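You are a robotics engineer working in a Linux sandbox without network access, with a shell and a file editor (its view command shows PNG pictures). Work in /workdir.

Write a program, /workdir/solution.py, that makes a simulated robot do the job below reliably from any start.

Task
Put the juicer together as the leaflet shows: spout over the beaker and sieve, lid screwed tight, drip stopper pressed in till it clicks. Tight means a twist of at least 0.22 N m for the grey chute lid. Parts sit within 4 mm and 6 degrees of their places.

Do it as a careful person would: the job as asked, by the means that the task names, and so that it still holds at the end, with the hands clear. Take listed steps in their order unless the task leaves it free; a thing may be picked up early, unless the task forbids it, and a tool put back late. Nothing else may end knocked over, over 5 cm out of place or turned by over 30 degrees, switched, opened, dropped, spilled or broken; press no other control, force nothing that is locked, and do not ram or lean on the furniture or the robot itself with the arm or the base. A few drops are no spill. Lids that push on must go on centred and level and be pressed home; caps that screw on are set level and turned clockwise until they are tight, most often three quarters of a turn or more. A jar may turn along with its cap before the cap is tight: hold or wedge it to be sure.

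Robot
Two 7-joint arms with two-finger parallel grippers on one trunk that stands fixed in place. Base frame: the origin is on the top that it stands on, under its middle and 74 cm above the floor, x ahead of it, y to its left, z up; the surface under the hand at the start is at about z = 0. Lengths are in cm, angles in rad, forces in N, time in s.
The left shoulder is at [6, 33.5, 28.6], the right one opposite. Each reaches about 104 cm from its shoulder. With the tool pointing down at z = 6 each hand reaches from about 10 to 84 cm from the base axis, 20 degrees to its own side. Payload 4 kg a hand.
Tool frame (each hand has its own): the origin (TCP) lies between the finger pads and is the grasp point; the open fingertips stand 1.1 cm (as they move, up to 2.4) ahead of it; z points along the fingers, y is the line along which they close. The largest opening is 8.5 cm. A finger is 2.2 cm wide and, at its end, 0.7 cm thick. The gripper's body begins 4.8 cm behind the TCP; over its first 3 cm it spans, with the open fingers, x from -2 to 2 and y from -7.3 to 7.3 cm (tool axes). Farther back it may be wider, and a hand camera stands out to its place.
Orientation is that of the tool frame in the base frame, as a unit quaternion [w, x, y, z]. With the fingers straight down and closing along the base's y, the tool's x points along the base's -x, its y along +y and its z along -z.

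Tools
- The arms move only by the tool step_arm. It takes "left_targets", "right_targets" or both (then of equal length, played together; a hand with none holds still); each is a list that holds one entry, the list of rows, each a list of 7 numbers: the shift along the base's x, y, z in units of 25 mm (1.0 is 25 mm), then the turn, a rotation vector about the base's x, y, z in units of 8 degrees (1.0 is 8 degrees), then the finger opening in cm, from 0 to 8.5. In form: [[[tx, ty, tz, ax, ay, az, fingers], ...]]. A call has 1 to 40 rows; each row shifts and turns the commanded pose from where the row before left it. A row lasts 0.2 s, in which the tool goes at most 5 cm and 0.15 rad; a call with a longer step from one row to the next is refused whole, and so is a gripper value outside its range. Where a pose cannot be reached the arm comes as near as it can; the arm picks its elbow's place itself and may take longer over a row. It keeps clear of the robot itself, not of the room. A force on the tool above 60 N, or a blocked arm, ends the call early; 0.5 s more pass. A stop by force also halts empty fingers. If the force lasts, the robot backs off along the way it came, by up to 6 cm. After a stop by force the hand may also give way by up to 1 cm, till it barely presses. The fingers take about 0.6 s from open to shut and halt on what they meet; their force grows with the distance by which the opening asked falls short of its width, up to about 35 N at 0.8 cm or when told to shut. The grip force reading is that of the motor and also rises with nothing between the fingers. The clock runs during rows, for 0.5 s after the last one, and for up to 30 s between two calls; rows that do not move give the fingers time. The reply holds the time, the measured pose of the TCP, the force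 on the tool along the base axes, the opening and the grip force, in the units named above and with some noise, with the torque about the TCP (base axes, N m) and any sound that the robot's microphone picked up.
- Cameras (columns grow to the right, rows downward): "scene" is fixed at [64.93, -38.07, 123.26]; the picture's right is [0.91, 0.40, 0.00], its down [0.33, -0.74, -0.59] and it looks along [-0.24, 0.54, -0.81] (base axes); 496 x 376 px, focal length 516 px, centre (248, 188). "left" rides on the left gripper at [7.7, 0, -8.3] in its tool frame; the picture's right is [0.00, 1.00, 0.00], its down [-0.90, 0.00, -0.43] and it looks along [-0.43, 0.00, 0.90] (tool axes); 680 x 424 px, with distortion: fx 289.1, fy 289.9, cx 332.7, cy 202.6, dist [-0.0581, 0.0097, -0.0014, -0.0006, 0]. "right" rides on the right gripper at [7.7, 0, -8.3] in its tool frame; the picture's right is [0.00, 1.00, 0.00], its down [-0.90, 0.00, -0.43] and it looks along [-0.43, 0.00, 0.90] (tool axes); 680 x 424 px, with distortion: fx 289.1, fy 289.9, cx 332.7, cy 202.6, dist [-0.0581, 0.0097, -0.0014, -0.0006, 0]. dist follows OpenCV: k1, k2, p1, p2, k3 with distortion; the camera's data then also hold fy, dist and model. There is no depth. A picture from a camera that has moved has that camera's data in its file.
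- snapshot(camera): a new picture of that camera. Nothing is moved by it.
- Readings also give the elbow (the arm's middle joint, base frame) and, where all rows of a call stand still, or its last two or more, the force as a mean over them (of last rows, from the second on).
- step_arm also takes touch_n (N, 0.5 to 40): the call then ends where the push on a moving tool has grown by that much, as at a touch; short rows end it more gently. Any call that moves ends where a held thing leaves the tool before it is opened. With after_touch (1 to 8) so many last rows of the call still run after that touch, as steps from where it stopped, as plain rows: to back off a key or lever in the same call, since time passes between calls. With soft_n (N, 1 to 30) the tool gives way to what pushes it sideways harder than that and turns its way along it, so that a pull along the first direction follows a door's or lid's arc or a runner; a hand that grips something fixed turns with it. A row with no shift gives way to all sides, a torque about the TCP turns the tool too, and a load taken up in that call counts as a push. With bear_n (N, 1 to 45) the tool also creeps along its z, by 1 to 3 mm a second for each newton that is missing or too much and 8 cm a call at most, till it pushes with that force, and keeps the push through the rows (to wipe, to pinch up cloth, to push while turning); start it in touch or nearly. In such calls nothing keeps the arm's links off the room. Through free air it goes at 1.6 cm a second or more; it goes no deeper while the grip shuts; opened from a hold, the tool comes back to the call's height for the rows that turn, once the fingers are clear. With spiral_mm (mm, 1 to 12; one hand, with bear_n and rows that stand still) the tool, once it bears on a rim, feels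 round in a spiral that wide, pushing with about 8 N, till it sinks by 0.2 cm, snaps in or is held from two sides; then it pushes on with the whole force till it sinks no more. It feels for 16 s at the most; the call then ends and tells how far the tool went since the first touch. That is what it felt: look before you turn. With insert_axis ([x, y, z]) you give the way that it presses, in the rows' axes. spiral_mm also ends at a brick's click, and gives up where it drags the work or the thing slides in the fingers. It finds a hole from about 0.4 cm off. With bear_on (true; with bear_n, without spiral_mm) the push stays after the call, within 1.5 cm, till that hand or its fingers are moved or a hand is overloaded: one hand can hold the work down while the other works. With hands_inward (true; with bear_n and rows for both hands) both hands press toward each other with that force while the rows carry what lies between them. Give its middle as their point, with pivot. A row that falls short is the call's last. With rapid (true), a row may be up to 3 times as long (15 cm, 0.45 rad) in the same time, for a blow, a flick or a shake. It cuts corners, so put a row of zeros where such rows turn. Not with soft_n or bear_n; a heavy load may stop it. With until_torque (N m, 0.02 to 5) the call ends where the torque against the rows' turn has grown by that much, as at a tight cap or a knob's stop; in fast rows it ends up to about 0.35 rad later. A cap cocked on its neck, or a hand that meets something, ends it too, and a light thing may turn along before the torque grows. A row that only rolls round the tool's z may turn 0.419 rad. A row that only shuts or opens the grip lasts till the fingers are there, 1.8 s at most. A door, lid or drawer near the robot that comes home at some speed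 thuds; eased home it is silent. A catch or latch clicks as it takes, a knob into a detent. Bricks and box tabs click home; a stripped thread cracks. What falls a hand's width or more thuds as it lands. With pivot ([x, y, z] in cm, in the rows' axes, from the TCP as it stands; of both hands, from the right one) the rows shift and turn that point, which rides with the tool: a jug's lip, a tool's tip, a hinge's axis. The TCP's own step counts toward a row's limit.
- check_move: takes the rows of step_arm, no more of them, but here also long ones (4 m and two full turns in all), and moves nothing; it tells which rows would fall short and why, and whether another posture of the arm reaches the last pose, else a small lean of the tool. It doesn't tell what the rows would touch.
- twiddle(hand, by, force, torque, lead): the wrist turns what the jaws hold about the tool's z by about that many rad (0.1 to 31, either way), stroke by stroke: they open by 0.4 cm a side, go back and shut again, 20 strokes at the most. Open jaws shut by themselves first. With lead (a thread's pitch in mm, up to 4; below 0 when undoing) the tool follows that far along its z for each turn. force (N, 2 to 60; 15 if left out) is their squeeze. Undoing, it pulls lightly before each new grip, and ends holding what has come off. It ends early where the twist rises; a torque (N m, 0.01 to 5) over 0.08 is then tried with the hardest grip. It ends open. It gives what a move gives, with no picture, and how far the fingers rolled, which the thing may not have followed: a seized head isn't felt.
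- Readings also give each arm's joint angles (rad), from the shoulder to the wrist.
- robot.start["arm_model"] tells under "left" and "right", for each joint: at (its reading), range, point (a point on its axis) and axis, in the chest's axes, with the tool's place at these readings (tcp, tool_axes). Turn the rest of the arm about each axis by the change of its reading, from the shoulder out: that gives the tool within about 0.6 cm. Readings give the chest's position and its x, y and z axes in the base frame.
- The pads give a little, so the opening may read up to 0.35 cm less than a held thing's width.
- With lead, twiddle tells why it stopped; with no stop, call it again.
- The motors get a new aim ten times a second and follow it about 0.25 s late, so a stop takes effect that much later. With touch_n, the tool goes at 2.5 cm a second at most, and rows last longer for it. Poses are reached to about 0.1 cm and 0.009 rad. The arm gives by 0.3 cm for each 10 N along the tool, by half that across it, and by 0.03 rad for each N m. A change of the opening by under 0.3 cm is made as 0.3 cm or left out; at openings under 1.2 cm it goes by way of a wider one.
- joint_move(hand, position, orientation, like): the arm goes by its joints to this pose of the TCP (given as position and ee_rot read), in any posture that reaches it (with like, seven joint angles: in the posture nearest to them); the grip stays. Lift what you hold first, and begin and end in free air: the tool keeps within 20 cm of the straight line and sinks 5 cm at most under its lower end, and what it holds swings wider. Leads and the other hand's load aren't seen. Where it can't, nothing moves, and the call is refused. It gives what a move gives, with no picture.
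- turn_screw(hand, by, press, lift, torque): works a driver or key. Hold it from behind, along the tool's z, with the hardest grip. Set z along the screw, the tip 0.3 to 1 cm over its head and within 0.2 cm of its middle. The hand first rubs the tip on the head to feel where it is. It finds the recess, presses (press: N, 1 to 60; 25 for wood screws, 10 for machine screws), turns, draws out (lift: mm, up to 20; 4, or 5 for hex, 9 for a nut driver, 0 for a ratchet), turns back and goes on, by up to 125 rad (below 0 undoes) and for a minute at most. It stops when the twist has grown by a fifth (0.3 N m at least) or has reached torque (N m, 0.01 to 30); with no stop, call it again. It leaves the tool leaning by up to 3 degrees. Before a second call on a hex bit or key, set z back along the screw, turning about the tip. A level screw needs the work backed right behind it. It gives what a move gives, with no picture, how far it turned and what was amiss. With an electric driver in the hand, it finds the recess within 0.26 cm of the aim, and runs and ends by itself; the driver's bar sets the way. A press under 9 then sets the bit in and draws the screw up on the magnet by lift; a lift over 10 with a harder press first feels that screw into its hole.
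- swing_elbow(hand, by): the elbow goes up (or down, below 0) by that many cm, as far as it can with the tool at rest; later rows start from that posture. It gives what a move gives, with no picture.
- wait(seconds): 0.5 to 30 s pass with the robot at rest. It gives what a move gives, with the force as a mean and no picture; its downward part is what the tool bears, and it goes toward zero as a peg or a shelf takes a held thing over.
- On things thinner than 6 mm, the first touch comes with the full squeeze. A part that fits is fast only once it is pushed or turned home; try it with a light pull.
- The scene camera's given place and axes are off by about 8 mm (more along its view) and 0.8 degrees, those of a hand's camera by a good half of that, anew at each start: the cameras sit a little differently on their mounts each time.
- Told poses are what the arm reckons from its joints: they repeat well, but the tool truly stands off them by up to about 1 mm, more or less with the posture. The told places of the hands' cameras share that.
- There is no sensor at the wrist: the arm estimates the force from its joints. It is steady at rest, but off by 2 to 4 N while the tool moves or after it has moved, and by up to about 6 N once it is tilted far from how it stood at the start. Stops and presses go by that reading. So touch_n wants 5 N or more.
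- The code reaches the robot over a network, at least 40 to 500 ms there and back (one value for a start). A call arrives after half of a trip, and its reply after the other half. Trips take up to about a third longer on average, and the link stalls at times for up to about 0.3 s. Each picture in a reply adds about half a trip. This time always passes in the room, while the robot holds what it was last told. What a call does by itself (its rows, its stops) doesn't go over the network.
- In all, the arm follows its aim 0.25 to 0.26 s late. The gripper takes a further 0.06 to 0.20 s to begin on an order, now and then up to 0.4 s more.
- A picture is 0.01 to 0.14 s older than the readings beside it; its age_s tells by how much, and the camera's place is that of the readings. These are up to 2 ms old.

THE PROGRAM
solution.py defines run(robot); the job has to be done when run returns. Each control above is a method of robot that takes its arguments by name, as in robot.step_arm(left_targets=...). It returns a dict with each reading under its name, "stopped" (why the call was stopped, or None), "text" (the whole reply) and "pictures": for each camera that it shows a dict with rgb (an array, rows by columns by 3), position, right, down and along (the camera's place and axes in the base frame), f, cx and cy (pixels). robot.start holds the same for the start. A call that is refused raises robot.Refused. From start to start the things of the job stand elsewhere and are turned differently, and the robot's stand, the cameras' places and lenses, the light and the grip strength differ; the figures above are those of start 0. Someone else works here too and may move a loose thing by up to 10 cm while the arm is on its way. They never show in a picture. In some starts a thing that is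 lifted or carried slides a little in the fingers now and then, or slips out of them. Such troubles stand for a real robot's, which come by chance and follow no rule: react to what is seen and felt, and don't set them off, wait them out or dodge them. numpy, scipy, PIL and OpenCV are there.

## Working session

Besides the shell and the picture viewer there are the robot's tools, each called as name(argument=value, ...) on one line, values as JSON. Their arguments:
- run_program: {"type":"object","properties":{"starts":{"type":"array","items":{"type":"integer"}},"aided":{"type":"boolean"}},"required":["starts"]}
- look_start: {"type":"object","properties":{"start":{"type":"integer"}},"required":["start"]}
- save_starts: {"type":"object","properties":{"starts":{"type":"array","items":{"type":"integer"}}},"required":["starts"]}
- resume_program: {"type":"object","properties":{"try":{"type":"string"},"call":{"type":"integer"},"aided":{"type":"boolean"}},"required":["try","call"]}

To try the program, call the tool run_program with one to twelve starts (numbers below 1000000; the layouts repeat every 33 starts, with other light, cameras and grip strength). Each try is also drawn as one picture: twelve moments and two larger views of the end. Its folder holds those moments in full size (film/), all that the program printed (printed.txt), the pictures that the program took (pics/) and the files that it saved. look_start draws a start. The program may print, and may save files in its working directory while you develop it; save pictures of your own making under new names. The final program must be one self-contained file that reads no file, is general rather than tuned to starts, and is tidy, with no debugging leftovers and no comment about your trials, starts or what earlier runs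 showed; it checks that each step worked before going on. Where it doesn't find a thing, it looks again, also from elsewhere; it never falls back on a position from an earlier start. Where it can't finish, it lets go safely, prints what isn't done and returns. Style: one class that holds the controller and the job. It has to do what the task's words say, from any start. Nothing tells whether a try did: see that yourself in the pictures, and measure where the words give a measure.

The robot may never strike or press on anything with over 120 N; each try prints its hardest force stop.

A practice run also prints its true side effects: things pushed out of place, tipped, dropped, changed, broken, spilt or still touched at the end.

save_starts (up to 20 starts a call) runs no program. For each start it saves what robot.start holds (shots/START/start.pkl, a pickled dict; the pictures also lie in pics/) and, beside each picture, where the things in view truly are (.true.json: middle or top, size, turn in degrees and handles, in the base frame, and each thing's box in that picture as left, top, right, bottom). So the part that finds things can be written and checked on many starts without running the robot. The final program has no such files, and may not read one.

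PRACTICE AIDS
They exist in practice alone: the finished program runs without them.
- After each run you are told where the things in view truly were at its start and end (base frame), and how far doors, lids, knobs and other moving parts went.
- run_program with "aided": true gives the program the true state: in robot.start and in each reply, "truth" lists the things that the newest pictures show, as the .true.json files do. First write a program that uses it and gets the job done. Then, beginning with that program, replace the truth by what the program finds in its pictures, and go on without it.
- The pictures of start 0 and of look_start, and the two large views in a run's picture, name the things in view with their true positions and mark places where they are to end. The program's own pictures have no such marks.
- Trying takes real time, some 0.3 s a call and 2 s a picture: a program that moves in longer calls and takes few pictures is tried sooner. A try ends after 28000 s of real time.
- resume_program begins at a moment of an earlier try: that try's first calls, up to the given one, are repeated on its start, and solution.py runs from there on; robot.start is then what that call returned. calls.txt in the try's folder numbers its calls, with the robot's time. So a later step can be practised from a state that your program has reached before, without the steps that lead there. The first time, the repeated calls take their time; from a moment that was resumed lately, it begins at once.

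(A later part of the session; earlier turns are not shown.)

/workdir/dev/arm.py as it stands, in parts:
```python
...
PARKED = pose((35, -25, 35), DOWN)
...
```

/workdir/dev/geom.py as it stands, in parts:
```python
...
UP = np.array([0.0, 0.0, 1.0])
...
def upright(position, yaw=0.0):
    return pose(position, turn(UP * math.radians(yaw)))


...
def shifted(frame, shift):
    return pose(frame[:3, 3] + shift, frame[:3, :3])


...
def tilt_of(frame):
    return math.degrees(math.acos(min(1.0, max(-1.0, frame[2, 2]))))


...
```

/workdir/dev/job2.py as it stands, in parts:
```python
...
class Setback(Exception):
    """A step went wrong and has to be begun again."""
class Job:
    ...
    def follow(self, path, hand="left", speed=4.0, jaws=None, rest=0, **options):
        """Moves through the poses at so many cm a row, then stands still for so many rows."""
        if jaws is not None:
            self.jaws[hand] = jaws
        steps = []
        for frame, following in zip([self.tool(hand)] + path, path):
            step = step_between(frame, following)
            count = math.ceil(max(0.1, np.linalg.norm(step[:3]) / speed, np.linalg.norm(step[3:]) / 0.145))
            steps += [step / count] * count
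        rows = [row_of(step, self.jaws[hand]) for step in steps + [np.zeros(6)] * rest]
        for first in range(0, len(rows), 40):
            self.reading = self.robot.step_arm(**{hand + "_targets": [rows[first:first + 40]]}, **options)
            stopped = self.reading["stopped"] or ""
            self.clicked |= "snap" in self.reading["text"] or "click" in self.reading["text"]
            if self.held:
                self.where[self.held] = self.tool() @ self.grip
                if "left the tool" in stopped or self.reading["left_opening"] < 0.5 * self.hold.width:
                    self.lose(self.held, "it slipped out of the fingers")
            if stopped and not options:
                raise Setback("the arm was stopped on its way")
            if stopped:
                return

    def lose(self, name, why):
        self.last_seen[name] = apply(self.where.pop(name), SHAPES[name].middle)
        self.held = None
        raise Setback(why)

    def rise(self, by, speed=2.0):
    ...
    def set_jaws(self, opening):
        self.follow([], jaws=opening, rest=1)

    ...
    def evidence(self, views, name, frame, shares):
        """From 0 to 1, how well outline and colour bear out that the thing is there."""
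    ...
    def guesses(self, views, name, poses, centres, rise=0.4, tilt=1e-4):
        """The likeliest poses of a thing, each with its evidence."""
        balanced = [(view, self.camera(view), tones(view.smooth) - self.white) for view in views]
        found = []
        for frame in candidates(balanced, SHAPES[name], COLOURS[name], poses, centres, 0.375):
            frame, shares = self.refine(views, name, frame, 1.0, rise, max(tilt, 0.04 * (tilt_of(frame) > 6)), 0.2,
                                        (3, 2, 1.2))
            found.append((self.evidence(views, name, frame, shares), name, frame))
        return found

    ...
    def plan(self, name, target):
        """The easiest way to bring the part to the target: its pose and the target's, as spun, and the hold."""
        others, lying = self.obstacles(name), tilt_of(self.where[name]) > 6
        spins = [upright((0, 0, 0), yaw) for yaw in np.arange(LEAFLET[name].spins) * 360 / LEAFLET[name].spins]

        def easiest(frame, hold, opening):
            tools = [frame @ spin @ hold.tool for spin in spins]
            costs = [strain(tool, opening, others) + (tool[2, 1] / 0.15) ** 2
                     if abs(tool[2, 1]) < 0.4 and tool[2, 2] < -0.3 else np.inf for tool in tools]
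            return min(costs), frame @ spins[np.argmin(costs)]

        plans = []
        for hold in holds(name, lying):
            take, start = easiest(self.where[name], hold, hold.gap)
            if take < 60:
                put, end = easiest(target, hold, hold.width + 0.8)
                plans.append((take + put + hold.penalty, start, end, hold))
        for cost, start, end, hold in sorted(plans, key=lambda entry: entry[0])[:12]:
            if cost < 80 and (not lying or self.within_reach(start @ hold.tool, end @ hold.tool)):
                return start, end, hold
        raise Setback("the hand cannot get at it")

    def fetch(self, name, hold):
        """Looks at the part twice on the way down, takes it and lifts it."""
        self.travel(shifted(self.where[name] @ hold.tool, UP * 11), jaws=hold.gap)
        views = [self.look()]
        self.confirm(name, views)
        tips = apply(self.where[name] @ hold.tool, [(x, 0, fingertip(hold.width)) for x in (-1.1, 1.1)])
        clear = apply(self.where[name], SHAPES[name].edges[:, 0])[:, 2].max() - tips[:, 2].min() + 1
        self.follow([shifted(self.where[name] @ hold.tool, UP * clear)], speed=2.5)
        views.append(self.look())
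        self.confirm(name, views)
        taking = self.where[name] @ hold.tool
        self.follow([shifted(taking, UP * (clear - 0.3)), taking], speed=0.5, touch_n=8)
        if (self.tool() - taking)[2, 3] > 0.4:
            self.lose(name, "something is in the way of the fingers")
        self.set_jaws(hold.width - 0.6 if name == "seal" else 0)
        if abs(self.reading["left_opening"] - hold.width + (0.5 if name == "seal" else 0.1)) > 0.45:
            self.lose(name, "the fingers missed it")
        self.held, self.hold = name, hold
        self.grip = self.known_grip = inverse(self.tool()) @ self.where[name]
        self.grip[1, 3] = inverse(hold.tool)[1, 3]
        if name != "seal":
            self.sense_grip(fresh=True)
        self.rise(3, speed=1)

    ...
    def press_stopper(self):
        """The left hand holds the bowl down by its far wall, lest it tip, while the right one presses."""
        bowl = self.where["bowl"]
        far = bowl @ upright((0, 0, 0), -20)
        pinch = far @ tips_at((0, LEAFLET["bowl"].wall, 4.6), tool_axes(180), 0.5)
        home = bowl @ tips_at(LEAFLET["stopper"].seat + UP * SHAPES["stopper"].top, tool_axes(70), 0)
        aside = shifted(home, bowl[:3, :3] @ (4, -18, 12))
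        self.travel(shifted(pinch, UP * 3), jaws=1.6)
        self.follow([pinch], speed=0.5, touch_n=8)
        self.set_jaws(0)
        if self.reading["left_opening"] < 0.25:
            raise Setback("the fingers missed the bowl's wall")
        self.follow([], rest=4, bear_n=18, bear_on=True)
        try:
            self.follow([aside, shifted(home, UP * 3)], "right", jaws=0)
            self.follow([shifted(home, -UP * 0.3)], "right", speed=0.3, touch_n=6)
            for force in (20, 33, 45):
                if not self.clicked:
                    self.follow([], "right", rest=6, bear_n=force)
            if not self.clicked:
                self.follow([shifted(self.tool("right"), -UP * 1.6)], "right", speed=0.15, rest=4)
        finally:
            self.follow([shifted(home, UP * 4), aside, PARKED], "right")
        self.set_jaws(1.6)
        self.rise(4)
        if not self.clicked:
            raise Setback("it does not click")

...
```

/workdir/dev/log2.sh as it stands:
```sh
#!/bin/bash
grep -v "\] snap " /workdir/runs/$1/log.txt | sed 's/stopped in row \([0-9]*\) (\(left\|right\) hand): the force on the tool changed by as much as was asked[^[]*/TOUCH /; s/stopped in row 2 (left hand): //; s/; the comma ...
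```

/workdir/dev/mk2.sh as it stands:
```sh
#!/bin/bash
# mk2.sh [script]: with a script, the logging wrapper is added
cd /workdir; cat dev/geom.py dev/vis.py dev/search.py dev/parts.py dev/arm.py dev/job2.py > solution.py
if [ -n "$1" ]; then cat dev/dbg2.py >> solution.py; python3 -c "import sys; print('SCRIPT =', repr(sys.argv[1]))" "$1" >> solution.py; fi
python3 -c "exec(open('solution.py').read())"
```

```bash
cd /workdir; dev/log2.sh 019_start111 230 | awk '/^stopper plan/{p=1} p' | head -64; echo; dev/log2.sh 019_start112 330 | awk '/^seal plan/{p=1} p' | head -44
```

```text
stopper plan w 1.7 pen 0.00 take 0.06 [40.98 39.58  4.67] tilt 0 yaw -135 put 2.04 [23.57 26.41 17.  ] tilt 0 yaw 135
  [93] 187s l  [40.92, 39.52, 15.66] yaw -135.0 tilt 0.3 F [-0.2, 2.3, 2.6] g 3.29 0.1 j4 2.02 j6 0.81 j7 -0.83  
   fit stopper moved [-0.01 -0.07  0.07] [40.97 39.51  1.18] tilt 0 yaw -135 [0.89]
  [95] 189s l  [40.98, 39.55, 6.97] yaw -135.0 tilt 0.3 F [1.5, 1.8, 2.9] g 3.29 0.0 j4 2.12 j6 0.54 j7 -0.95  
   fit stopper moved [0.03 0.02 0.11] [40.99 39.53  1.3 ] tilt 0 yaw -135 [0.89 0.86]
  [97] 191s l {'touch_n': 8} [40.97, 39.54, 4.86] yaw -135.0 tilt 0.3 F [0.8, 1.9, 3.1] g 3.29 0.0 j4 2.13 j6 0.47 j7 -0.97  
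  [98] 192s l  [40.99, 39.56, 4.88] yaw -135.0 tilt 0.4 F [1.4, 2.7, 1.8] g 1.57 40.8 j4 2.14 j6 0.46 j7 -0.97  
   grip stopper [ 0.01 -0.02 -0.01] [ 0.  -0.1  0. ]  above -12.14 true [0. 0. 0.] tilt 0 err [-0.02  0.06  0.11]
  [100] 193s l  [41.04, 39.57, 7.9] yaw -134.9 tilt 0.4 F [1.0, 0.6, 0.3] g 1.57 40.3 j4 2.12 j6 0.56 j7 -0.95  
  [101] 197s l  [23.46, 26.37, 18.75] yaw 135.3 tilt 0.2 F [0.2, 0.1, 1.5] g 1.61 41.0 j4 2.39 j6 0.86 j7 0.66  
   grip stopper [ 0.    0.03 -0.01] [-0.  0. -0.]  above 1.74 true [ 0.12 -0.01 -0.03] tilt 0 err [-0.05  0.07  0.09]
   fit bowl moved [-0.03  0.03  0.  ] [23.48 35.04 10.98] tilt 0 yaw 0 [0.57]
  [103] 200s l {'touch_n': 7} [23.58, 26.36, 17.27] yaw 135.3 tilt 0.6 F [0.9, -1.2, 3.4] g 1.65 40.9 j4 2.42 j6 0.79 j7 0.61 TOUCH 
   grip stopper [-0.    0.05 -0.03] [0.1 0.1 0. ]  above 0.27 true [ 0.09 -0.03 -0.01] tilt 0 err [-0.06  0.03  0.12]
  [105] 202s l  [23.49, 26.42, 17.24] yaw 135.3 tilt 0.6 F [0.7, 1.1, 2.2] g 2.45 0.0 j4 2.42 j6 0.79 j7 0.62  
  [106] 203s l  [23.5, 26.37, 24.28] yaw 135.3 tilt 0.7 F [2.4, 1.2, 1.3] g 2.45 0.1 j4 2.25 j6 1.12 j7 0.78  
   fit stopper moved [-0.12  0.22 -0.05] [23.43 26.54 13.4 ] tilt 0 yaw 135 [0.83]
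   fit stopper moved [ 0.08  0.04 -0.38] [23.62 26.36 13.34] tilt 9 yaw 135 [0.8]
   RESULT stopper True [-0.14  0.13 -0.05] tilt 0 yaw 135 TRUE@107 [23.5, 26.4, 14.7] yaw 15.0 tilt 0 z [13.5, 15.9]
  [108] 206s l  [25.25, 39.93, 21.01] yaw 160.2 tilt 0.2 F [1.5, 2.9, 2.5] g 1.65 0.0 j4 2.30 j6 0.95 j7 0.77  
  [109] 208s l {'touch_n': 8} [25.28, 39.87, 18.0] yaw 160.1 tilt 0.3 F [1.6, 0.8, 3.0] g 1.65 0.1 j4 2.37 j6 0.81 j7 0.73  
  [110] 209s l  [25.25, 39.88, 17.98] yaw 160.1 tilt 0.2 F [0.3, 1.2, 2.4] g 0.53 39.0 j4 2.38 j6 0.81 j7 0.73  
  [111] 210s l {'bear_n': 18, 'bear_on': True} [25.31, 39.93, 17.96] yaw 160.1 tilt 0.2 F [-4.7, 2.6, 19.7] g 0.53 39.1 j4 2.38 j6 0.81 j7 0.73  
  [112] 214s r  [23.57, 26.41, 21.34] yaw 70.0 tilt 0.3 F [-2.1, -1.1, 1.5] g 0.0 32.9 j4 0.89 j6 1.46 j7 2.87  
  [113] 218s r {'touch_n': 6} [23.58, 26.33, 18.35] yaw 70.5 tilt 0.3 F [-0.9, -1.8, 2.8] g 0.0 33.0 j4 0.95 j6 1.38 j7 2.87 TOUCH 
  [114] 219s r {'bear_n': 20} [23.54, 26.36, 18.31] yaw 70.5 tilt 0.3 F [-2.0, -7.2, 20.7] g 0.0 31.0 j4 0.96 j6 1.38 j7 2.86  
  [115] 221s r {'bear_n': 33} [23.49, 26.34, 18.22] yaw 70.5 tilt 0.4 F [-2.8, -10.0, 32.1] g 0.0 30.9 j4 0.97 j6 1.36 j7 2.86  ['heard: snap']
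  [116] 226s r  [34.93, -24.9, 32.62] yaw 0.1 tilt 0.8 F [0.3, 0.0, -1.2] g 0.0 32.8 j4 1.79 j6 1.36 j7 2.88  
  [117] 227s l  [25.3, 39.83, 17.32] yaw 160.1 tilt 0.3 F [1.2, 0.7, 2.9] g 1.61 0.0 j4 2.40 j6 0.78 j7 0.72  
  [118] 228s l  [25.25, 39.79, 21.36] yaw 160.1 tilt 0.4 F [0.4, 1.8, 1.6] g 1.61 0.0 j4 2.30 j6 0.96 j7 0.77  
  [119] 230s l  [23.53, 26.46, 23.97] yaw 135.8 tilt 0.5 F [0.0, 1.4, 1.8] g 1.61 0.1 j4 2.25 j6 1.11 j7 0.71  
   fit stopper moved [ 0.08 -0.   -0.08] [23.58 26.47 13.37] tilt 0 yaw 135 [0.79]
   fit stopper moved [ 0.27 -0.18 -0.21] [23.77 26.3  13.24] tilt 10 yaw 135 [0.83]
   RESULT stopper True [ 0.01  0.06 -0.08] tilt 0 yaw 135 TRUE@120 [23.6, 26.4, 14.6] yaw 15.0 tilt 0 z [13.4, 15.8]
>>> stopper: in place
seal plan w 3.6 pen 0.00 take 0.00 [41.11 33.5   4.  ] tilt 4 yaw -165 put 11.77 [23.6  35.03 15.06] tilt 4 yaw -165
  [121] 234s l  [41.1, 33.49, 15.0] yaw -165.3 tilt 4.1 F [-0.3, 1.1, 2.5] g 5.21 0.0 j4 1.97 j6 0.89 j7 -0.50  
   fit seal moved [-0.01  0.05 -0.02] [41.02 33.53  0.96] tilt 0 yaw -165 [0.91]
  [123] 235s l  [41.18, 33.55, 5.66] yaw -165.4 tilt 3.9 F [2.0, 2.4, 1.4] g 5.21 0.1 j4 2.08 j6 0.60 j7 -0.61  
   fit seal moved [ 0.    0.01 -0.01] [41.03 33.54  0.97] tilt 0 yaw -165 [0.9 0.9]
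  [125] 237s l {'touch_n': 8} [41.08, 33.58, 3.86] yaw -164.8 tilt 4.1 F [0.1, 2.1, 2.7] g 5.21 0.1 j4 2.09 j6 0.55 j7 -0.63  
  [126] 238s l  [41.12, 33.58, 4.01] yaw -164.5 tilt 3.9 F [-0.3, 2.2, 2.6] g 2.52 19.6 j4 2.09 j6 0.55 j7 -0.63  
>>> seal: the fingers missed it
  [127] 239s l  [41.09, 33.56, 3.87] yaw -164.5 tilt 3.9 F [0.1, 1.8, 2.6] g 3.39 1.3 j4 2.09 j6 0.54 j7 -0.64  
  [128] 240s l  [41.16, 33.58, 11.92] yaw -164.5 tilt 3.8 F [1.5, 2.6, 0.4] g 3.39 1.8 j4 2.02 j6 0.79 j7 -0.55  
  [129] 244s l  [39.16, 38.43, 19.72] yaw -70.0 tilt 0.2 F [0.3, -0.9, 1.0] g 8.5 0.0 j4 2.01 j6 0.92 j7 -1.79  ['heard: thud']
  [131] 247s l  [45.89, 35.29, 19.7] yaw -159.8 tilt 0.3 F [-1.7, 1.9, 2.3] g 8.47 0.1 j4 1.81 j6 1.00 j7 -0.52  
  [133] 251s l  [42.86, 28.68, 19.7] yaw 109.8 tilt 0.3 F [-1.3, -0.1, 2.1] g 8.5 0.0 j4 1.89 j6 1.02 j7 0.69  
   guesses seal 1s 0.87 [41.1 33.6  1.6] t179 | 0.87 [41.1 33.6  1.6] t0 | 0.43 [41.1 33.5  2.1] t85 | 0.28 [41.4 32.5  2.6] t90 TRUE@134 [41.1, 33.5, 1.6] yaw 90.0 tilt 0 z [0.9, 2.2]
>>> seal: the hand cannot get at it
  [135] 253s l  [42.87, 28.68, 19.7] yaw 110.0 tilt 0.3 F [-1.3, -0.1, 2.2] g 8.5 0.1 j4 1.89 j6 1.02 j7 0.69  
  [136] 255s l  [42.84, 28.67, 27.73] yaw 110.0 tilt 0.2 F [0.7, 1.8, 2.0] g 8.5 0.0 j4 1.73 j6 1.25 j7 0.79  
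>>> seal: the hand cannot get at it
  [137] 255s l  [42.83, 28.64, 27.69] yaw 110.0 tilt 0.3 F [0.8, 1.8, 2.3] g 8.47 0.1 j4 1.73 j6 1.25 j7 0.79  
  [138] 257s l  [42.83, 28.59, 35.69] yaw 110.0 tilt 0.2 F [1.3, 2.2, 0.9] g 8.5 0.2 j4 1.52 j6 1.49 j7 0.86  
>>> seal: the hand cannot get at it
  [139] 258s l  [42.84, 28.6, 35.66] yaw 110.0 tilt 0.3 F [1.5, 2.4, 1.1] g 8.5 0.1 j4 1.52 j6 1.49 j7 0.86  
  [140] 258s l  [42.83, 28.61, 36.03] yaw 110.0 tilt 0.2 F [2.1, 2.2, 0.3] g 8.5 0.1 j4 1.51 j6 1.50 j7 0.86  
>>> seal: the hand cannot get at it
  [141] 259s l  [42.83, 28.62, 36.02] yaw 110.0 tilt 0.3 F [2.1, 2.3, 0.3] g 8.5 0.1 j4 1.51 j6 1.50 j7 0.86  
  [142] 260s l  [42.83, 28.61, 36.02] yaw 110.0 tilt 0.3 F [2.1, 2.3, 0.2] g 8.5 0.0 j4 1.51 j6 1.50 j7 0.86  
>>> seal: the hand cannot get at it
  [143] 261s l  [42.83, 28.62, 36.02] yaw 110.0 tilt 0.3 F [2.1, 2.4, 0.2] g 8.5 0.1 j4 1.51 j6 1.50 j7 0.86  
  [144] 261s l  [42.83, 28.61, 36.02] yaw 110.0 tilt 0.3 F [2.2, 2.3, 0.2] g 8.5 0.1 j4 1.51 j6 1.50 j7 0.86  

seal plan w 3.6 pen 0.00 take 0.00 [41.14 33.56  3.91] tilt 4 yaw -165 put 11.81 [23.61 35.   14.97] tilt 4 yaw -165
  [124] 256s l  [41.16, 33.47, 14.84] yaw -165.1 tilt 4.1 F [0.4, 1.6, 0.0] g 5.2 0.0 j4 1.98 j6 0.88 j7 -0.51  
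   fit seal moved [-0.01 -0.04 -0.03] [41.04 33.5   0.87] tilt 0 yaw -165 [0.85]
  [126] 258s l  [41.06, 33.51, 5.54] yaw -165.3 tilt 3.9 F [-0.6, 1.6, -0.4] g 5.2 0.1 j4 2.08 j6 0.60 j7 -0.63  
   fit seal moved [-0.   -0.03 -0.01] [41.04 33.47  0.88] tilt 0 yaw -165 [0.82 0.84]
  [128] 260s l {'touch_n': 8} [41.15, 33.48, 3.84] yaw -165.3 tilt 3.9 F [0.4, 1.8, 0.2] g 5.2 0.1 j4 2.09 j6 0.55 j7 -0.65  
  [129] 261s l  [41.17, 33.49, 3.87] yaw -164.7 tilt 3.8 F [0.5, 3.0, 0.5] g 3.16 5.3 j4 2.09 j6 0.55 j7 -0.65  
  [130] 262s l  [41.11, 33.48, 6.88] yaw -164.7 tilt 3.8 F [-0.6, 1.0, -1.7] g 3.13 5.0 j4 2.07 j6 0.64 j7 -0.64  
  [131] 266s l  [23.74, 35.02, 19.41] yaw -164.8 tilt 4.0 F [1.2, 1.5, -0.3] g 3.13 4.9 j4 2.35 j6 0.95 j7 -0.02  
  [132] 268s l {'touch_n': 7} [23.62, 35.06, 16.95] yaw -164.4 tilt 3.7 F [0.8, 1.2, -0.5] g 3.49 20.2 j4 2.41 j6 0.82 j7 -0.09  
  [133] 269s l  [23.63, 35.05, 17.01] yaw -164.7 tilt 3.6 F [0.4, 1.0, -1.0] g 3.49 39.7 j4 2.41 j6 0.83 j7 -0.08  
   grip seal [ 0.01  0.04 -0.05] [-0.  -0.7  0. ]  above 2.01 true [-0.02  0.08  0.06] tilt 0 err [ 0.03 -0.01  0.02]
   fit bowl moved [ 0.1  -0.08  0.01] [23.62 34.89 10.9 ] tilt 0 yaw -0 [0.47]
  [135] 272s l {'touch_n': 7} [23.67, 34.92, 15.68] yaw -164.7 tilt 3.3 F [-0.6, 1.6, -2.7] g 3.49 39.7 j4 2.44 j6 0.76 j7 -0.14 TOUCH 
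  [136] 280s l {'bear_n': 15, 'spiral_mm': 3} [23.67, 35.12, 15.07] yaw -164.7 tilt 4.2 F [0.2, -0.9, -0.2] g 3.49 40.3 j4 2.45 j6 0.74 j7 -0.14 it sank and bears again, or is held from two sides ['the left tool went since the first touch: [-0.04, 0.18, -0.44]']
   grip seal [0.03 0.04 0.02] [-0. -0.  0.]  above 0.00 true [-0.03  0.03  0.03] tilt 0 err [ 0.06 -0.05 -0.08]
  [138] 282s l  [23.67, 35.12, 15.07] yaw -164.7 tilt 4.2 F [0.1, -0.2, -0.3] g 4.28 0.0 j4 2.45 j6 0.74 j7 -0.14  
  [139] 284s l  [23.68, 35.09, 22.13] yaw -164.6 tilt 4.1 F [-0.2, 2.7, -1.8] g 4.28 0.0 j4 2.29 j6 1.07 j7 0.02  
   fit seal moved [-0.07  0.   -0.14] [23.49 35.05 11.93] tilt 2 yaw -165 [0.88]
   fit seal moved [-0.07  0.01 -0.14] [23.49 35.06 11.92] tilt 2 yaw -165 [0.9]
   RESULT seal True [-0.03  0.08 -0.14] tilt 2 yaw -165 TRUE@140 [23.5, 35.1, 12.8] yaw 90.0 tilt 0 z [12.1, 13.4]
  [141] 286s l  [23.66, 35.03, 19.75] yaw -164.7 tilt 4.2 F [0.5, 2.2, -0.3] g 2.28 0.1 j4 2.34 j6 0.96 j7 -0.01  
  [142] 289s l {'touch_n': 6} [23.73, 35.1, 15.86] yaw -164.7 tilt 4.2 F [1.1, 1.8, -0.3] g 2.28 0.0 j4 2.43 j6 0.78 j7 -0.11 TOUCH 
  [143] 291s l {'bear_n': 45} [23.7, 35.02, 15.78] yaw -164.6 tilt 3.4 F [-6.1, 1.2, 46.2] g 2.45 5.6 j4 2.44 j6 0.76 j7 -0.13  
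  [144] 292s l  [23.56, 35.05, 17.48] yaw -164.4 tilt 3.8 F [0.3, 1.0, -1.9] g 2.28 0.0 j4 2.40 j6 0.85 j7 -0.07 the held thing left the tool 
>>> seal: the arm was stopped on its way
  [145] 293s l  [23.55, 35.06, 17.45] yaw -164.4 tilt 3.9 F [0.2, 1.0, -1.6] g 3.08 0.0 j4 2.40 j6 0.85 j7 -0.07  
  [146] 294s l  [23.55, 35.03, 25.59] yaw -164.4 tilt 3.8 F [0.5, 1.6, -1.0] g 3.08 0.0 j4 2.21 j6 1.21 j7 0.04  
seal plan w 3.6 pen 0.00 take 8.05 [23.58 35.05 14.97] tilt 4 yaw -150 put 11.81 [23.61 35.   14.97] tilt 4 yaw -165
   RESULT seal True [-0.02  0.04  0.  ] tilt 0 yaw -150 TRUE@146 [23.6, 35.1, 12.8] yaw 90.0 tilt 0 z [12.1, 13.4]
  [147] 296s l  [23.64, 35.06, 21.81] yaw -164.9 tilt 4.2 F [1.1, 2.4, -0.9] g 3.08 0.1 j4 2.30 j6 1.06 j7 0.01  
   fit seal moved [ 0.01  0.02 -0.08] [23.51 35.03 11.98] tilt 1 yaw -150 [0.89]
   fit seal moved [-0.03  0.01 -0.12] [23.47 35.02 11.94] tilt 3 yaw -150 [0.9]
   RESULT seal True [-0.01  0.06 -0.08] tilt 1 yaw -150 TRUE@148 [23.6, 35.1, 12.8] yaw 90.0 tilt 0 z [12.1, 13.4]
  [149] 298s l  [23.67, 34.93, 19.82] yaw -164.9 tilt 3.9 F [0.2, 1.9, 0.2] g 2.28 0.0 j4 2.35 j6 0.96 j7 -0.02  
  [150] 301s l {'touch_n': 6} [23.7, 35.03, 15.86] yaw -164.9 tilt 3.9 F [1.1, 2.1, 0.7] g 2.28 0.0 j4 2.44 j6 0.77 j7 -0.11 TOUCH 
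  [151] 303s l {'bear_n': 45} [23.71, 34.97, 15.79] yaw -164.9 tilt 3.8 F [-7.4, 0.3, 47.4] g 2.45 5.2 j4 2.44 j6 0.77 j7 -0.14  
  [152] 304s l  [23.57, 34.99, 17.46] yaw -164.9 tilt 4.2 F [1.2, 0.6, -0.7] g 2.28 0.0 j4 2.40 j6 0.86 j7 -0.07 the held thing left the tool 
>>> seal: the arm was stopped on its way
  [153] 305s l  [23.59, 35.04, 17.45] yaw -164.9 tilt 4.3 F [1.4, 0.5, -0.6] g 3.08 0.1 j4 2.40 j6 0.86 j7 -0.07  
  [154] 307s l  [23.54, 34.96, 25.46] yaw -164.9 tilt 4.1 F [1.6, 1.2, -1.1] g 3.08 0.1 j4 2.21 j6 1.21 j7 0.04  
seal plan w 3.6 pen 0.00 take 8.03 [23.59 35.05 14.97] tilt 4 yaw -150 put 11.81 [23.61 35.   14.97] tilt 4 yaw -165
   RESULT seal True [-0.01  0.03  0.  ] tilt 0 yaw -150 TRUE@154 [23.6, 35.1, 12.8] yaw 90.0 tilt 0 z [12.1, 13.4]
  [155] 308s l  [23.6, 35.01, 21.99] yaw -164.9 tilt 4.4 F [0.8, 1.3, -1.0] g 3.08 0.1 j4 2.29 j6 1.07 j7 -0.00  
```

```bash
cd /workdir/dev; python3 - <<'E'
s=open('job2.py').read()
def rep(a,b):
    global s
    assert s.count(a)==1,(a,s.count(a)); s=s.replace(a,b)
rep('''            if stopped and not options:
                raise Setback("the arm was stopped on its way")
''','''            if "left the tool" in stopped and len(path) == 1:
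                # Nothing was held: the fingertips only came off what they pressed on.
                return self.follow(path, hand, speed, **options)
            if stopped and not options:
                raise Setback("the arm was stopped on its way")
''')
rep('''        self.set_jaws(hold.width - 0.6 if name == "seal" else 0)
        if abs(self.reading["left_opening"] - hold.width + (0.5 if name == "seal" else 0.1)) > 0.45:
            self.lose(name, "the fingers missed it")
        self.held, self.hold = name, hold
''','''        self.set_jaws(hold.width - 0.4 if name == "seal" else 0)
        squash = hold.width - self.reading["left_opening"]
        if not -0.3 < squash < (1.7 if name == "seal" else 0.55 * min(1.0, hold.width)):
            self.set_jaws(hold.gap)
            self.lose(name, "the fingers missed it")
        self.held, self.hold = name, hold
''')
rep('''        self.held = None
        self.set_jaws(min(8.5, max(1.4, self.reading["left_opening"] + 0.8)))
''','''        self.held = None
        self.set_jaws(min(8.5, max(0.6, self.hold.width - 0.1, self.reading["left_opening"]) + 0.8))
''')
rep('''            found.append((self.evidence(views, name, frame, shares), name, frame))
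''','''            found.append((self.evidence(views, name, frame, shares) * (1 - tilt_of(frame) / 2000), name, frame))
''')
rep('''"""The likeliest poses of a thing, each with its evidence."""''','''"""The likeliest poses of a thing, each with its evidence; in doubt, it is upright."""''')
rep('''        raise Setback("the hand cannot get at it")''','''        self.lose(name, "the hand cannot get at it")''')
rep('''self.follow([shifted(home, UP * 4), aside, PARKED], "right")''','''self.follow([shifted(home, UP * 6), aside, PARKED], "right")''')
open('job2.py','w').write(s)
E
./mk2.sh "job.run()"
```

```text
(no output)
```

run_program(starts=[113,114,115,116,117,118], aided=true)

```text
start 113: the program ran to its end; ended at 320 s after 154 calls; force stops 0; side effects: none; picture: runs/020_start113/film.png
truly, at the start (base frame, cm): orange beaker middle [41.0, 17.5, 5.1], turned 90.0 degrees; black pulp cup middle [41.7, 51.7, 5.1], turned 90.0 degrees; white sieve middle [41.0, 26.5, 2.4], turned 90.0 degrees; grey juicing bowl middle [20.0, 6.6, 3.9], turned 90.0 degrees; red seal middle [41.0, 33.5, 1.6], turned 90.0 degrees; green wiper ring middle [33.0, 70.5, 3.9], turned 90.0 degrees; strainer basket middle [32.5, 0.5, 4.4], turned 90.0 degrees; brown auger middle [32.5, 10.5, 3.8], turned 90.0 degrees; cream hopper middle [33.9, 58.3, 3.0], turned 90.0 degrees; black pusher middle [21.5, 69.5, 5.3], turned 90.0 degrees; yellow pulp gate middle [41.0, 45.3, 2.7], turned 90.0 degrees; grey chute lid middle [20.7, 57.8, 4.9], turned 90.0 degrees; orange drip stopper middle [41.0, 39.5, 2.4], turned 90.0 degrees; juicer base middle [23.5, 35.0, 8.2], turned 90.0 degrees; juicer board middle [29.5, 35.0, 1.1], turned 90.0 degrees
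truly, at the end (base frame, cm): orange beaker middle [23.4, 25.1, 5.7], turned 46.0 degrees; black pulp cup middle [23.4, 44.9, 5.7], turned 105.0 degrees; white sieve middle [23.5, 25.1, 9.6], turned -15.0 degrees; grey juicing bowl middle [23.5, 35.2, 13.9], turned 90.0 degrees; red seal middle [41.0, 33.5, 1.6], turned 90.0 degrees; green wiper ring middle [33.0, 70.5, 3.9], turned 90.0 degrees; strainer basket middle [32.5, 0.5, 4.4], turned 90.0 degrees; brown auger middle [32.5, 10.5, 3.8], turned 90.0 degrees; cream hopper middle [33.9, 58.3, 3.0], turned 90.0 degrees; black pusher middle [21.5, 69.5, 5.3], turned 90.0 degrees; yellow pulp gate middle [23.6, 43.3, 14.3], turned 90.0 degrees; grey chute lid middle [20.7, 57.8, 4.9], turned 90.0 degrees; orange drip stopper middle [12.4, 29.1, 1.1], turned 73.0 degrees; juicer base middle [23.5, 35.0, 8.2], turned 90.0 degrees; juicer board middle [29.5, 35.0, 1.1], turned 90.0 degrees
stopper: it does not sit right
stopper: it is no longer where it was
stopper: the hand cannot get at it
stopper: the hand cannot get at it
stopper: the hand cannot get at it
stopper: the hand cannot get at it
stopper: the hand cannot get at it
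Not done: stopper, seal, wiper, basket, auger, lid, hopper, pusher

start 114: the program ran to its end; ended at 559 s after 278 calls; force stops 0; side effects: none; picture: runs/020_start114/film.png
truly, at the start (base frame, cm): orange beaker middle [41.0, 17.5, 5.1], turned 90.0 degrees; black pulp cup middle [41.7, 51.7, 5.1], turned 90.0 degrees; white sieve middle [41.0, 26.5, 2.4], turned 90.0 degrees; grey juicing bowl middle [20.0, 6.6, 3.9], turned 90.0 degrees; red seal middle [41.0, 33.5, 1.6], turned 90.0 degrees; green wiper ring middle [33.0, 70.5, 3.9], turned 90.0 degrees; strainer basket middle [32.5, 0.5, 4.4], turned 90.0 degrees; brown auger middle [32.5, 10.5, 3.8], turned 90.0 degrees; cream hopper middle [33.9, 58.3, 3.0], turned 90.0 degrees; black pusher middle [21.5, 69.5, 5.3], turned 90.0 degrees; yellow pulp gate middle [41.0, 45.3, 2.7], turned 90.0 degrees; grey chute lid middle [20.7, 57.8, 4.9], turned 90.0 degrees; orange drip stopper middle [41.0, 39.5, 2.4], turned 90.0 degrees; juicer base middle [23.5, 35.0, 8.2], turned 90.0 degrees; juicer board middle [29.5, 35.0, 1.1], turned 90.0 degrees
truly, at the end (base frame, cm): orange beaker middle [23.7, 25.0, 5.7], turned 46.0 degrees; black pulp cup middle [23.6, 44.9, 5.7], turned 105.0 degrees; white sieve middle [23.7, 25.0, 9.6], turned -15.0 degrees; grey juicing bowl middle [23.6, 35.1, 13.9], turned 91.0 degrees; cream hopper middle [23.7, 35.0, 25.0], turned 46.0 degrees; black pusher middle [23.7, 35.0, 24.3], turned 46.0 degrees; yellow pulp gate middle [23.4, 43.2, 14.3], turned 91.0 degrees; grey chute lid middle [23.6, 35.0, 20.1], turned 47.0 degrees; orange drip stopper middle [23.7, 26.4, 14.6], turned -13.0 degrees; juicer base middle [23.6, 35.0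, 8.2], turned 90.0 degrees; juicer board middle [29.5, 35.0, 1.1], turned 90.0 degrees
cup: it is no longer where it was
cup: it is no longer where it was
The juicer is put together.

start 115: the program ran to its end; ended at 586 s after 255 calls; force stops 1, the hardest at 62 N; side effects: none; picture: runs/020_start115/film.png
truly, at the start (base frame, cm): orange beaker middle [41.0, 17.5, 5.1], turned 90.0 degrees; black pulp cup middle [41.7, 51.7, 5.1], turned 90.0 degrees; white sieve middle [41.0, 26.5, 2.4], turned 90.0 degrees; grey juicing bowl middle [20.0, 6.6, 3.9], turned 90.0 degrees; red seal middle [41.0, 33.5, 1.6], turned 90.0 degrees; green wiper ring middle [33.0, 70.5, 3.9], turned 90.0 degrees; strainer basket middle [32.5, 0.5, 4.4], turned 90.0 degrees; brown auger middle [32.5, 10.5, 3.8], turned 90.0 degrees; cream hopper middle [33.9, 58.3, 3.0], turned 90.0 degrees; black pusher middle [21.5, 69.5, 5.3], turned 90.0 degrees; yellow pulp gate middle [41.0, 45.3, 2.7], turned 90.0 degrees; grey chute lid middle [20.7, 57.8, 4.9], turned 90.0 degrees; orange drip stopper middle [41.0, 39.5, 2.4], turned 90.0 degrees; juicer leaflet middle [-3.1, 62.3, 13.3], turned 99.0 degrees; juicer base middle [23.5, 35.0, 8.2], turned 90.0 degrees
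truly, at the end (base frame, cm): orange beaker middle [23.5, 25.1, 5.7], turned 46.0 degrees; black pulp cup middle [23.6, 45.0, 5.7], turned 105.0 degrees; white sieve middle [23.6, 25.2, 9.6], turned -15.0 degrees; grey juicing bowl middle [23.6, 35.1, 13.9], turned 91.0 degrees; cream hopper middle [23.6, 35.1, 25.0], turned 39.0 degrees; black pusher middle [23.7, 35.1, 24.3], turned 32.0 degrees; yellow pulp gate middle [23.4, 43.3, 14.3], turned 91.0 degrees; grey chute lid middle [23.6, 35.0, 20.1], turned 48.0 degrees; orange drip stopper middle [23.7, 26.4, 14.6], turned 17.0 degrees; juicer base middle [23.6, 35.0, 8.2], turned 90.0 degrees; juicer board middle [29.5, 35.0, 1.1], turned 90.0 degrees
stopper: the arm was stopped on its way
pusher: it is no longer where it was
The juicer is put together.

start 116: the program ran to its end; ended at 505 s after 243 calls; force stops 0; side effects: none; picture: runs/020_start116/film.png
truly, at the start (base frame, cm): orange beaker middle [41.0, 17.5, 5.1], turned 90.0 degrees; black pulp cup middle [41.7, 51.7, 5.1], turned 90.0 degrees; white sieve middle [41.0, 26.5, 2.4], turned 90.0 degrees; grey juicing bowl middle [20.0, 6.6, 3.9], turned 90.0 degrees; red seal middle [41.0, 33.5, 1.6], turned 90.0 degrees; green wiper ring middle [33.0, 70.5, 3.9], turned 90.0 degrees; strainer basket middle [32.5, 0.5, 4.4], turned 90.0 degrees; brown auger middle [32.5, 10.5, 3.8], turned 90.0 degrees; cream hopper middle [33.9, 58.3, 3.0], turned 90.0 degrees; black pusher middle [21.5, 69.5, 5.3], turned 90.0 degrees; yellow pulp gate middle [41.0, 45.3, 2.7], turned 90.0 degrees; grey chute lid middle [20.7, 57.8, 4.9], turned 90.0 degrees; orange drip stopper middle [41.0, 39.5, 2.4], turned 90.0 degrees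; juicer base middle [23.5, 35.0, 8.2], turned 90.0 degrees; juicer board middle [29.5, 35.0, 1.1], turned 90.0 degrees
truly, at the end (base frame, cm): orange beaker middle [23.5, 25.1, 5.7], turned 46.0 degrees; black pulp cup middle [23.6, 44.8, 5.7], turned 105.0 degrees; white sieve middle [23.5, 25.2, 9.6], turned -15.0 degrees; grey juicing bowl middle [23.5, 35.1, 13.9], turned 91.0 degrees; cream hopper middle [23.6, 35.0, 25.0], turned 39.0 degrees; black pusher middle [23.6, 35.0, 24.3], turned 44.0 degrees; yellow pulp gate middle [23.4, 43.2, 14.3], turned 91.0 degrees; grey chute lid middle [23.5, 35.0, 20.1], turned 45.0 degrees; orange drip stopper middle [23.6, 26.4, 14.6], turned -3.0 degrees; juicer base middle [23.5, 35.0, 8.2], turned 90.0 degrees; juicer board middle [29.5, 35.0, 1.1], turned 90.0 degrees
The juicer is put together.

start 117: the program ran to its end; ended at 550 s after 260 calls; force stops 0; side effects: none; picture: runs/020_start117/film.png
truly, at the start (base frame, cm): orange beaker middle [41.0, 17.5, 5.1], turned 90.0 degrees; black pulp cup middle [41.7, 51.7, 5.1], turned 90.0 degrees; white sieve middle [41.0, 26.5, 2.4], turned 90.0 degrees; grey juicing bowl middle [20.0, 6.6, 3.9], turned 90.0 degrees; red seal middle [41.0, 33.5, 1.6], turned 90.0 degrees; green wiper ring middle [33.0, 70.5, 3.9], turned 90.0 degrees; strainer basket middle [32.5, 0.5, 4.4], turned 90.0 degrees; brown auger middle [32.5, 10.5, 3.8], turned 90.0 degrees; cream hopper middle [33.9, 58.3, 3.0], turned 90.0 degrees; black pusher middle [21.5, 69.5, 5.3], turned 90.0 degrees; yellow pulp gate middle [41.0, 45.3, 2.7], turned 90.0 degrees; grey chute lid middle [20.7, 57.8, 4.9], turned 90.0 degrees; orange drip stopper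 middle [41.0, 39.5, 2.4], turned 90.0 degrees; juicer leaflet middle [-0.3, 63.1, 13.3], turned 94.0 degrees; juicer base middle [23.5, 35.0, 8.2], turned 90.0 degrees; juicer board middle [29.5, 35.0, 1.1], turned 90.0 degrees
truly, at the end (base frame, cm): orange beaker middle [23.6, 25.0, 5.7], turned 45.0 degrees; black pulp cup middle [23.5, 44.9, 5.7], turned 105.0 degrees; white sieve middle [23.7, 25.0, 9.6], turned -16.0 degrees; grey juicing bowl middle [23.6, 35.1, 13.9], turned 91.0 degrees; cream hopper middle [23.6, 35.0, 25.0], turned 44.0 degrees; black pusher middle [23.7, 35.1, 24.3], turned 44.0 degrees; yellow pulp gate middle [23.4, 43.2, 14.3], turned 91.0 degrees; grey chute lid middle [23.6, 35.0, 20.1], turned 49.0 degrees; orange drip stopper middle [23.7, 26.4, 14.6], turned 6.0 degrees; juicer base middle [23.6, 35.0, 8.2], turned 90.0 degrees; juicer board middle [29.5, 35.0, 1.1], turned 90.0 degrees
The juicer is put together.

start 118: the program ran to its end; ended at 557 s after 245 calls; force stops 0; side effects: none; picture: runs/020_start118/film.png
truly, at the start (base frame, cm): orange beaker middle [41.0, 17.5, 5.1], turned 90.0 degrees; black pulp cup middle [41.7, 51.7, 5.1], turned 90.0 degrees; white sieve middle [41.0, 26.5, 2.4], turned 90.0 degrees; grey juicing bowl middle [20.0, 6.6, 3.9], turned 90.0 degrees; red seal middle [41.0, 33.5, 1.6], turned 90.0 degrees; green wiper ring middle [33.0, 70.5, 3.9], turned 90.0 degrees; strainer basket middle [32.5, 0.5, 4.4], turned 90.0 degrees; brown auger middle [32.5, 10.5, 3.8], turned 90.0 degrees; cream hopper middle [33.9, 58.3, 3.0], turned 90.0 degrees; black pusher middle [21.5, 69.5, 5.3], turned 90.0 degrees; yellow pulp gate middle [41.0, 45.3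, 2.7], turned 90.0 degrees; grey chute lid middle [20.7, 57.8, 4.9], turned 90.0 degrees; orange drip stopper middle [41.0, 39.5, 2.4], turned 90.0 degrees; juicer leaflet middle [-0.9, 61.5, 13.3], turned 96.0 degrees
truly, at the end (base frame, cm): orange beaker middle [23.5, 25.1, 5.7], turned 45.0 degrees; black pulp cup middle [23.5, 45.0, 5.7], turned 105.0 degrees; white sieve middle [23.6, 25.1, 9.6], turned -15.0 degrees; grey juicing bowl middle [23.5, 35.1, 13.9], turned 91.0 degrees; cream hopper middle [23.7, 35.0, 25.0], turned 45.0 degrees; black pusher middle [23.6, 35.1, 24.3], turned 44.0 degrees; yellow pulp gate middle [23.3, 43.2, 14.3], turned 92.0 degrees; grey chute lid middle [23.5, 35.0, 20.1], turned 46.0 degrees; orange drip stopper middle [23.7, 26.4, 14.6], turned 0.0 degrees; juicer base middle [23.5, 35.0, 8.2], turned 90.0 degrees; juicer board middle [29.5, 35.0, 1.1], turned 90.0 degrees
The juicer is put together.
```

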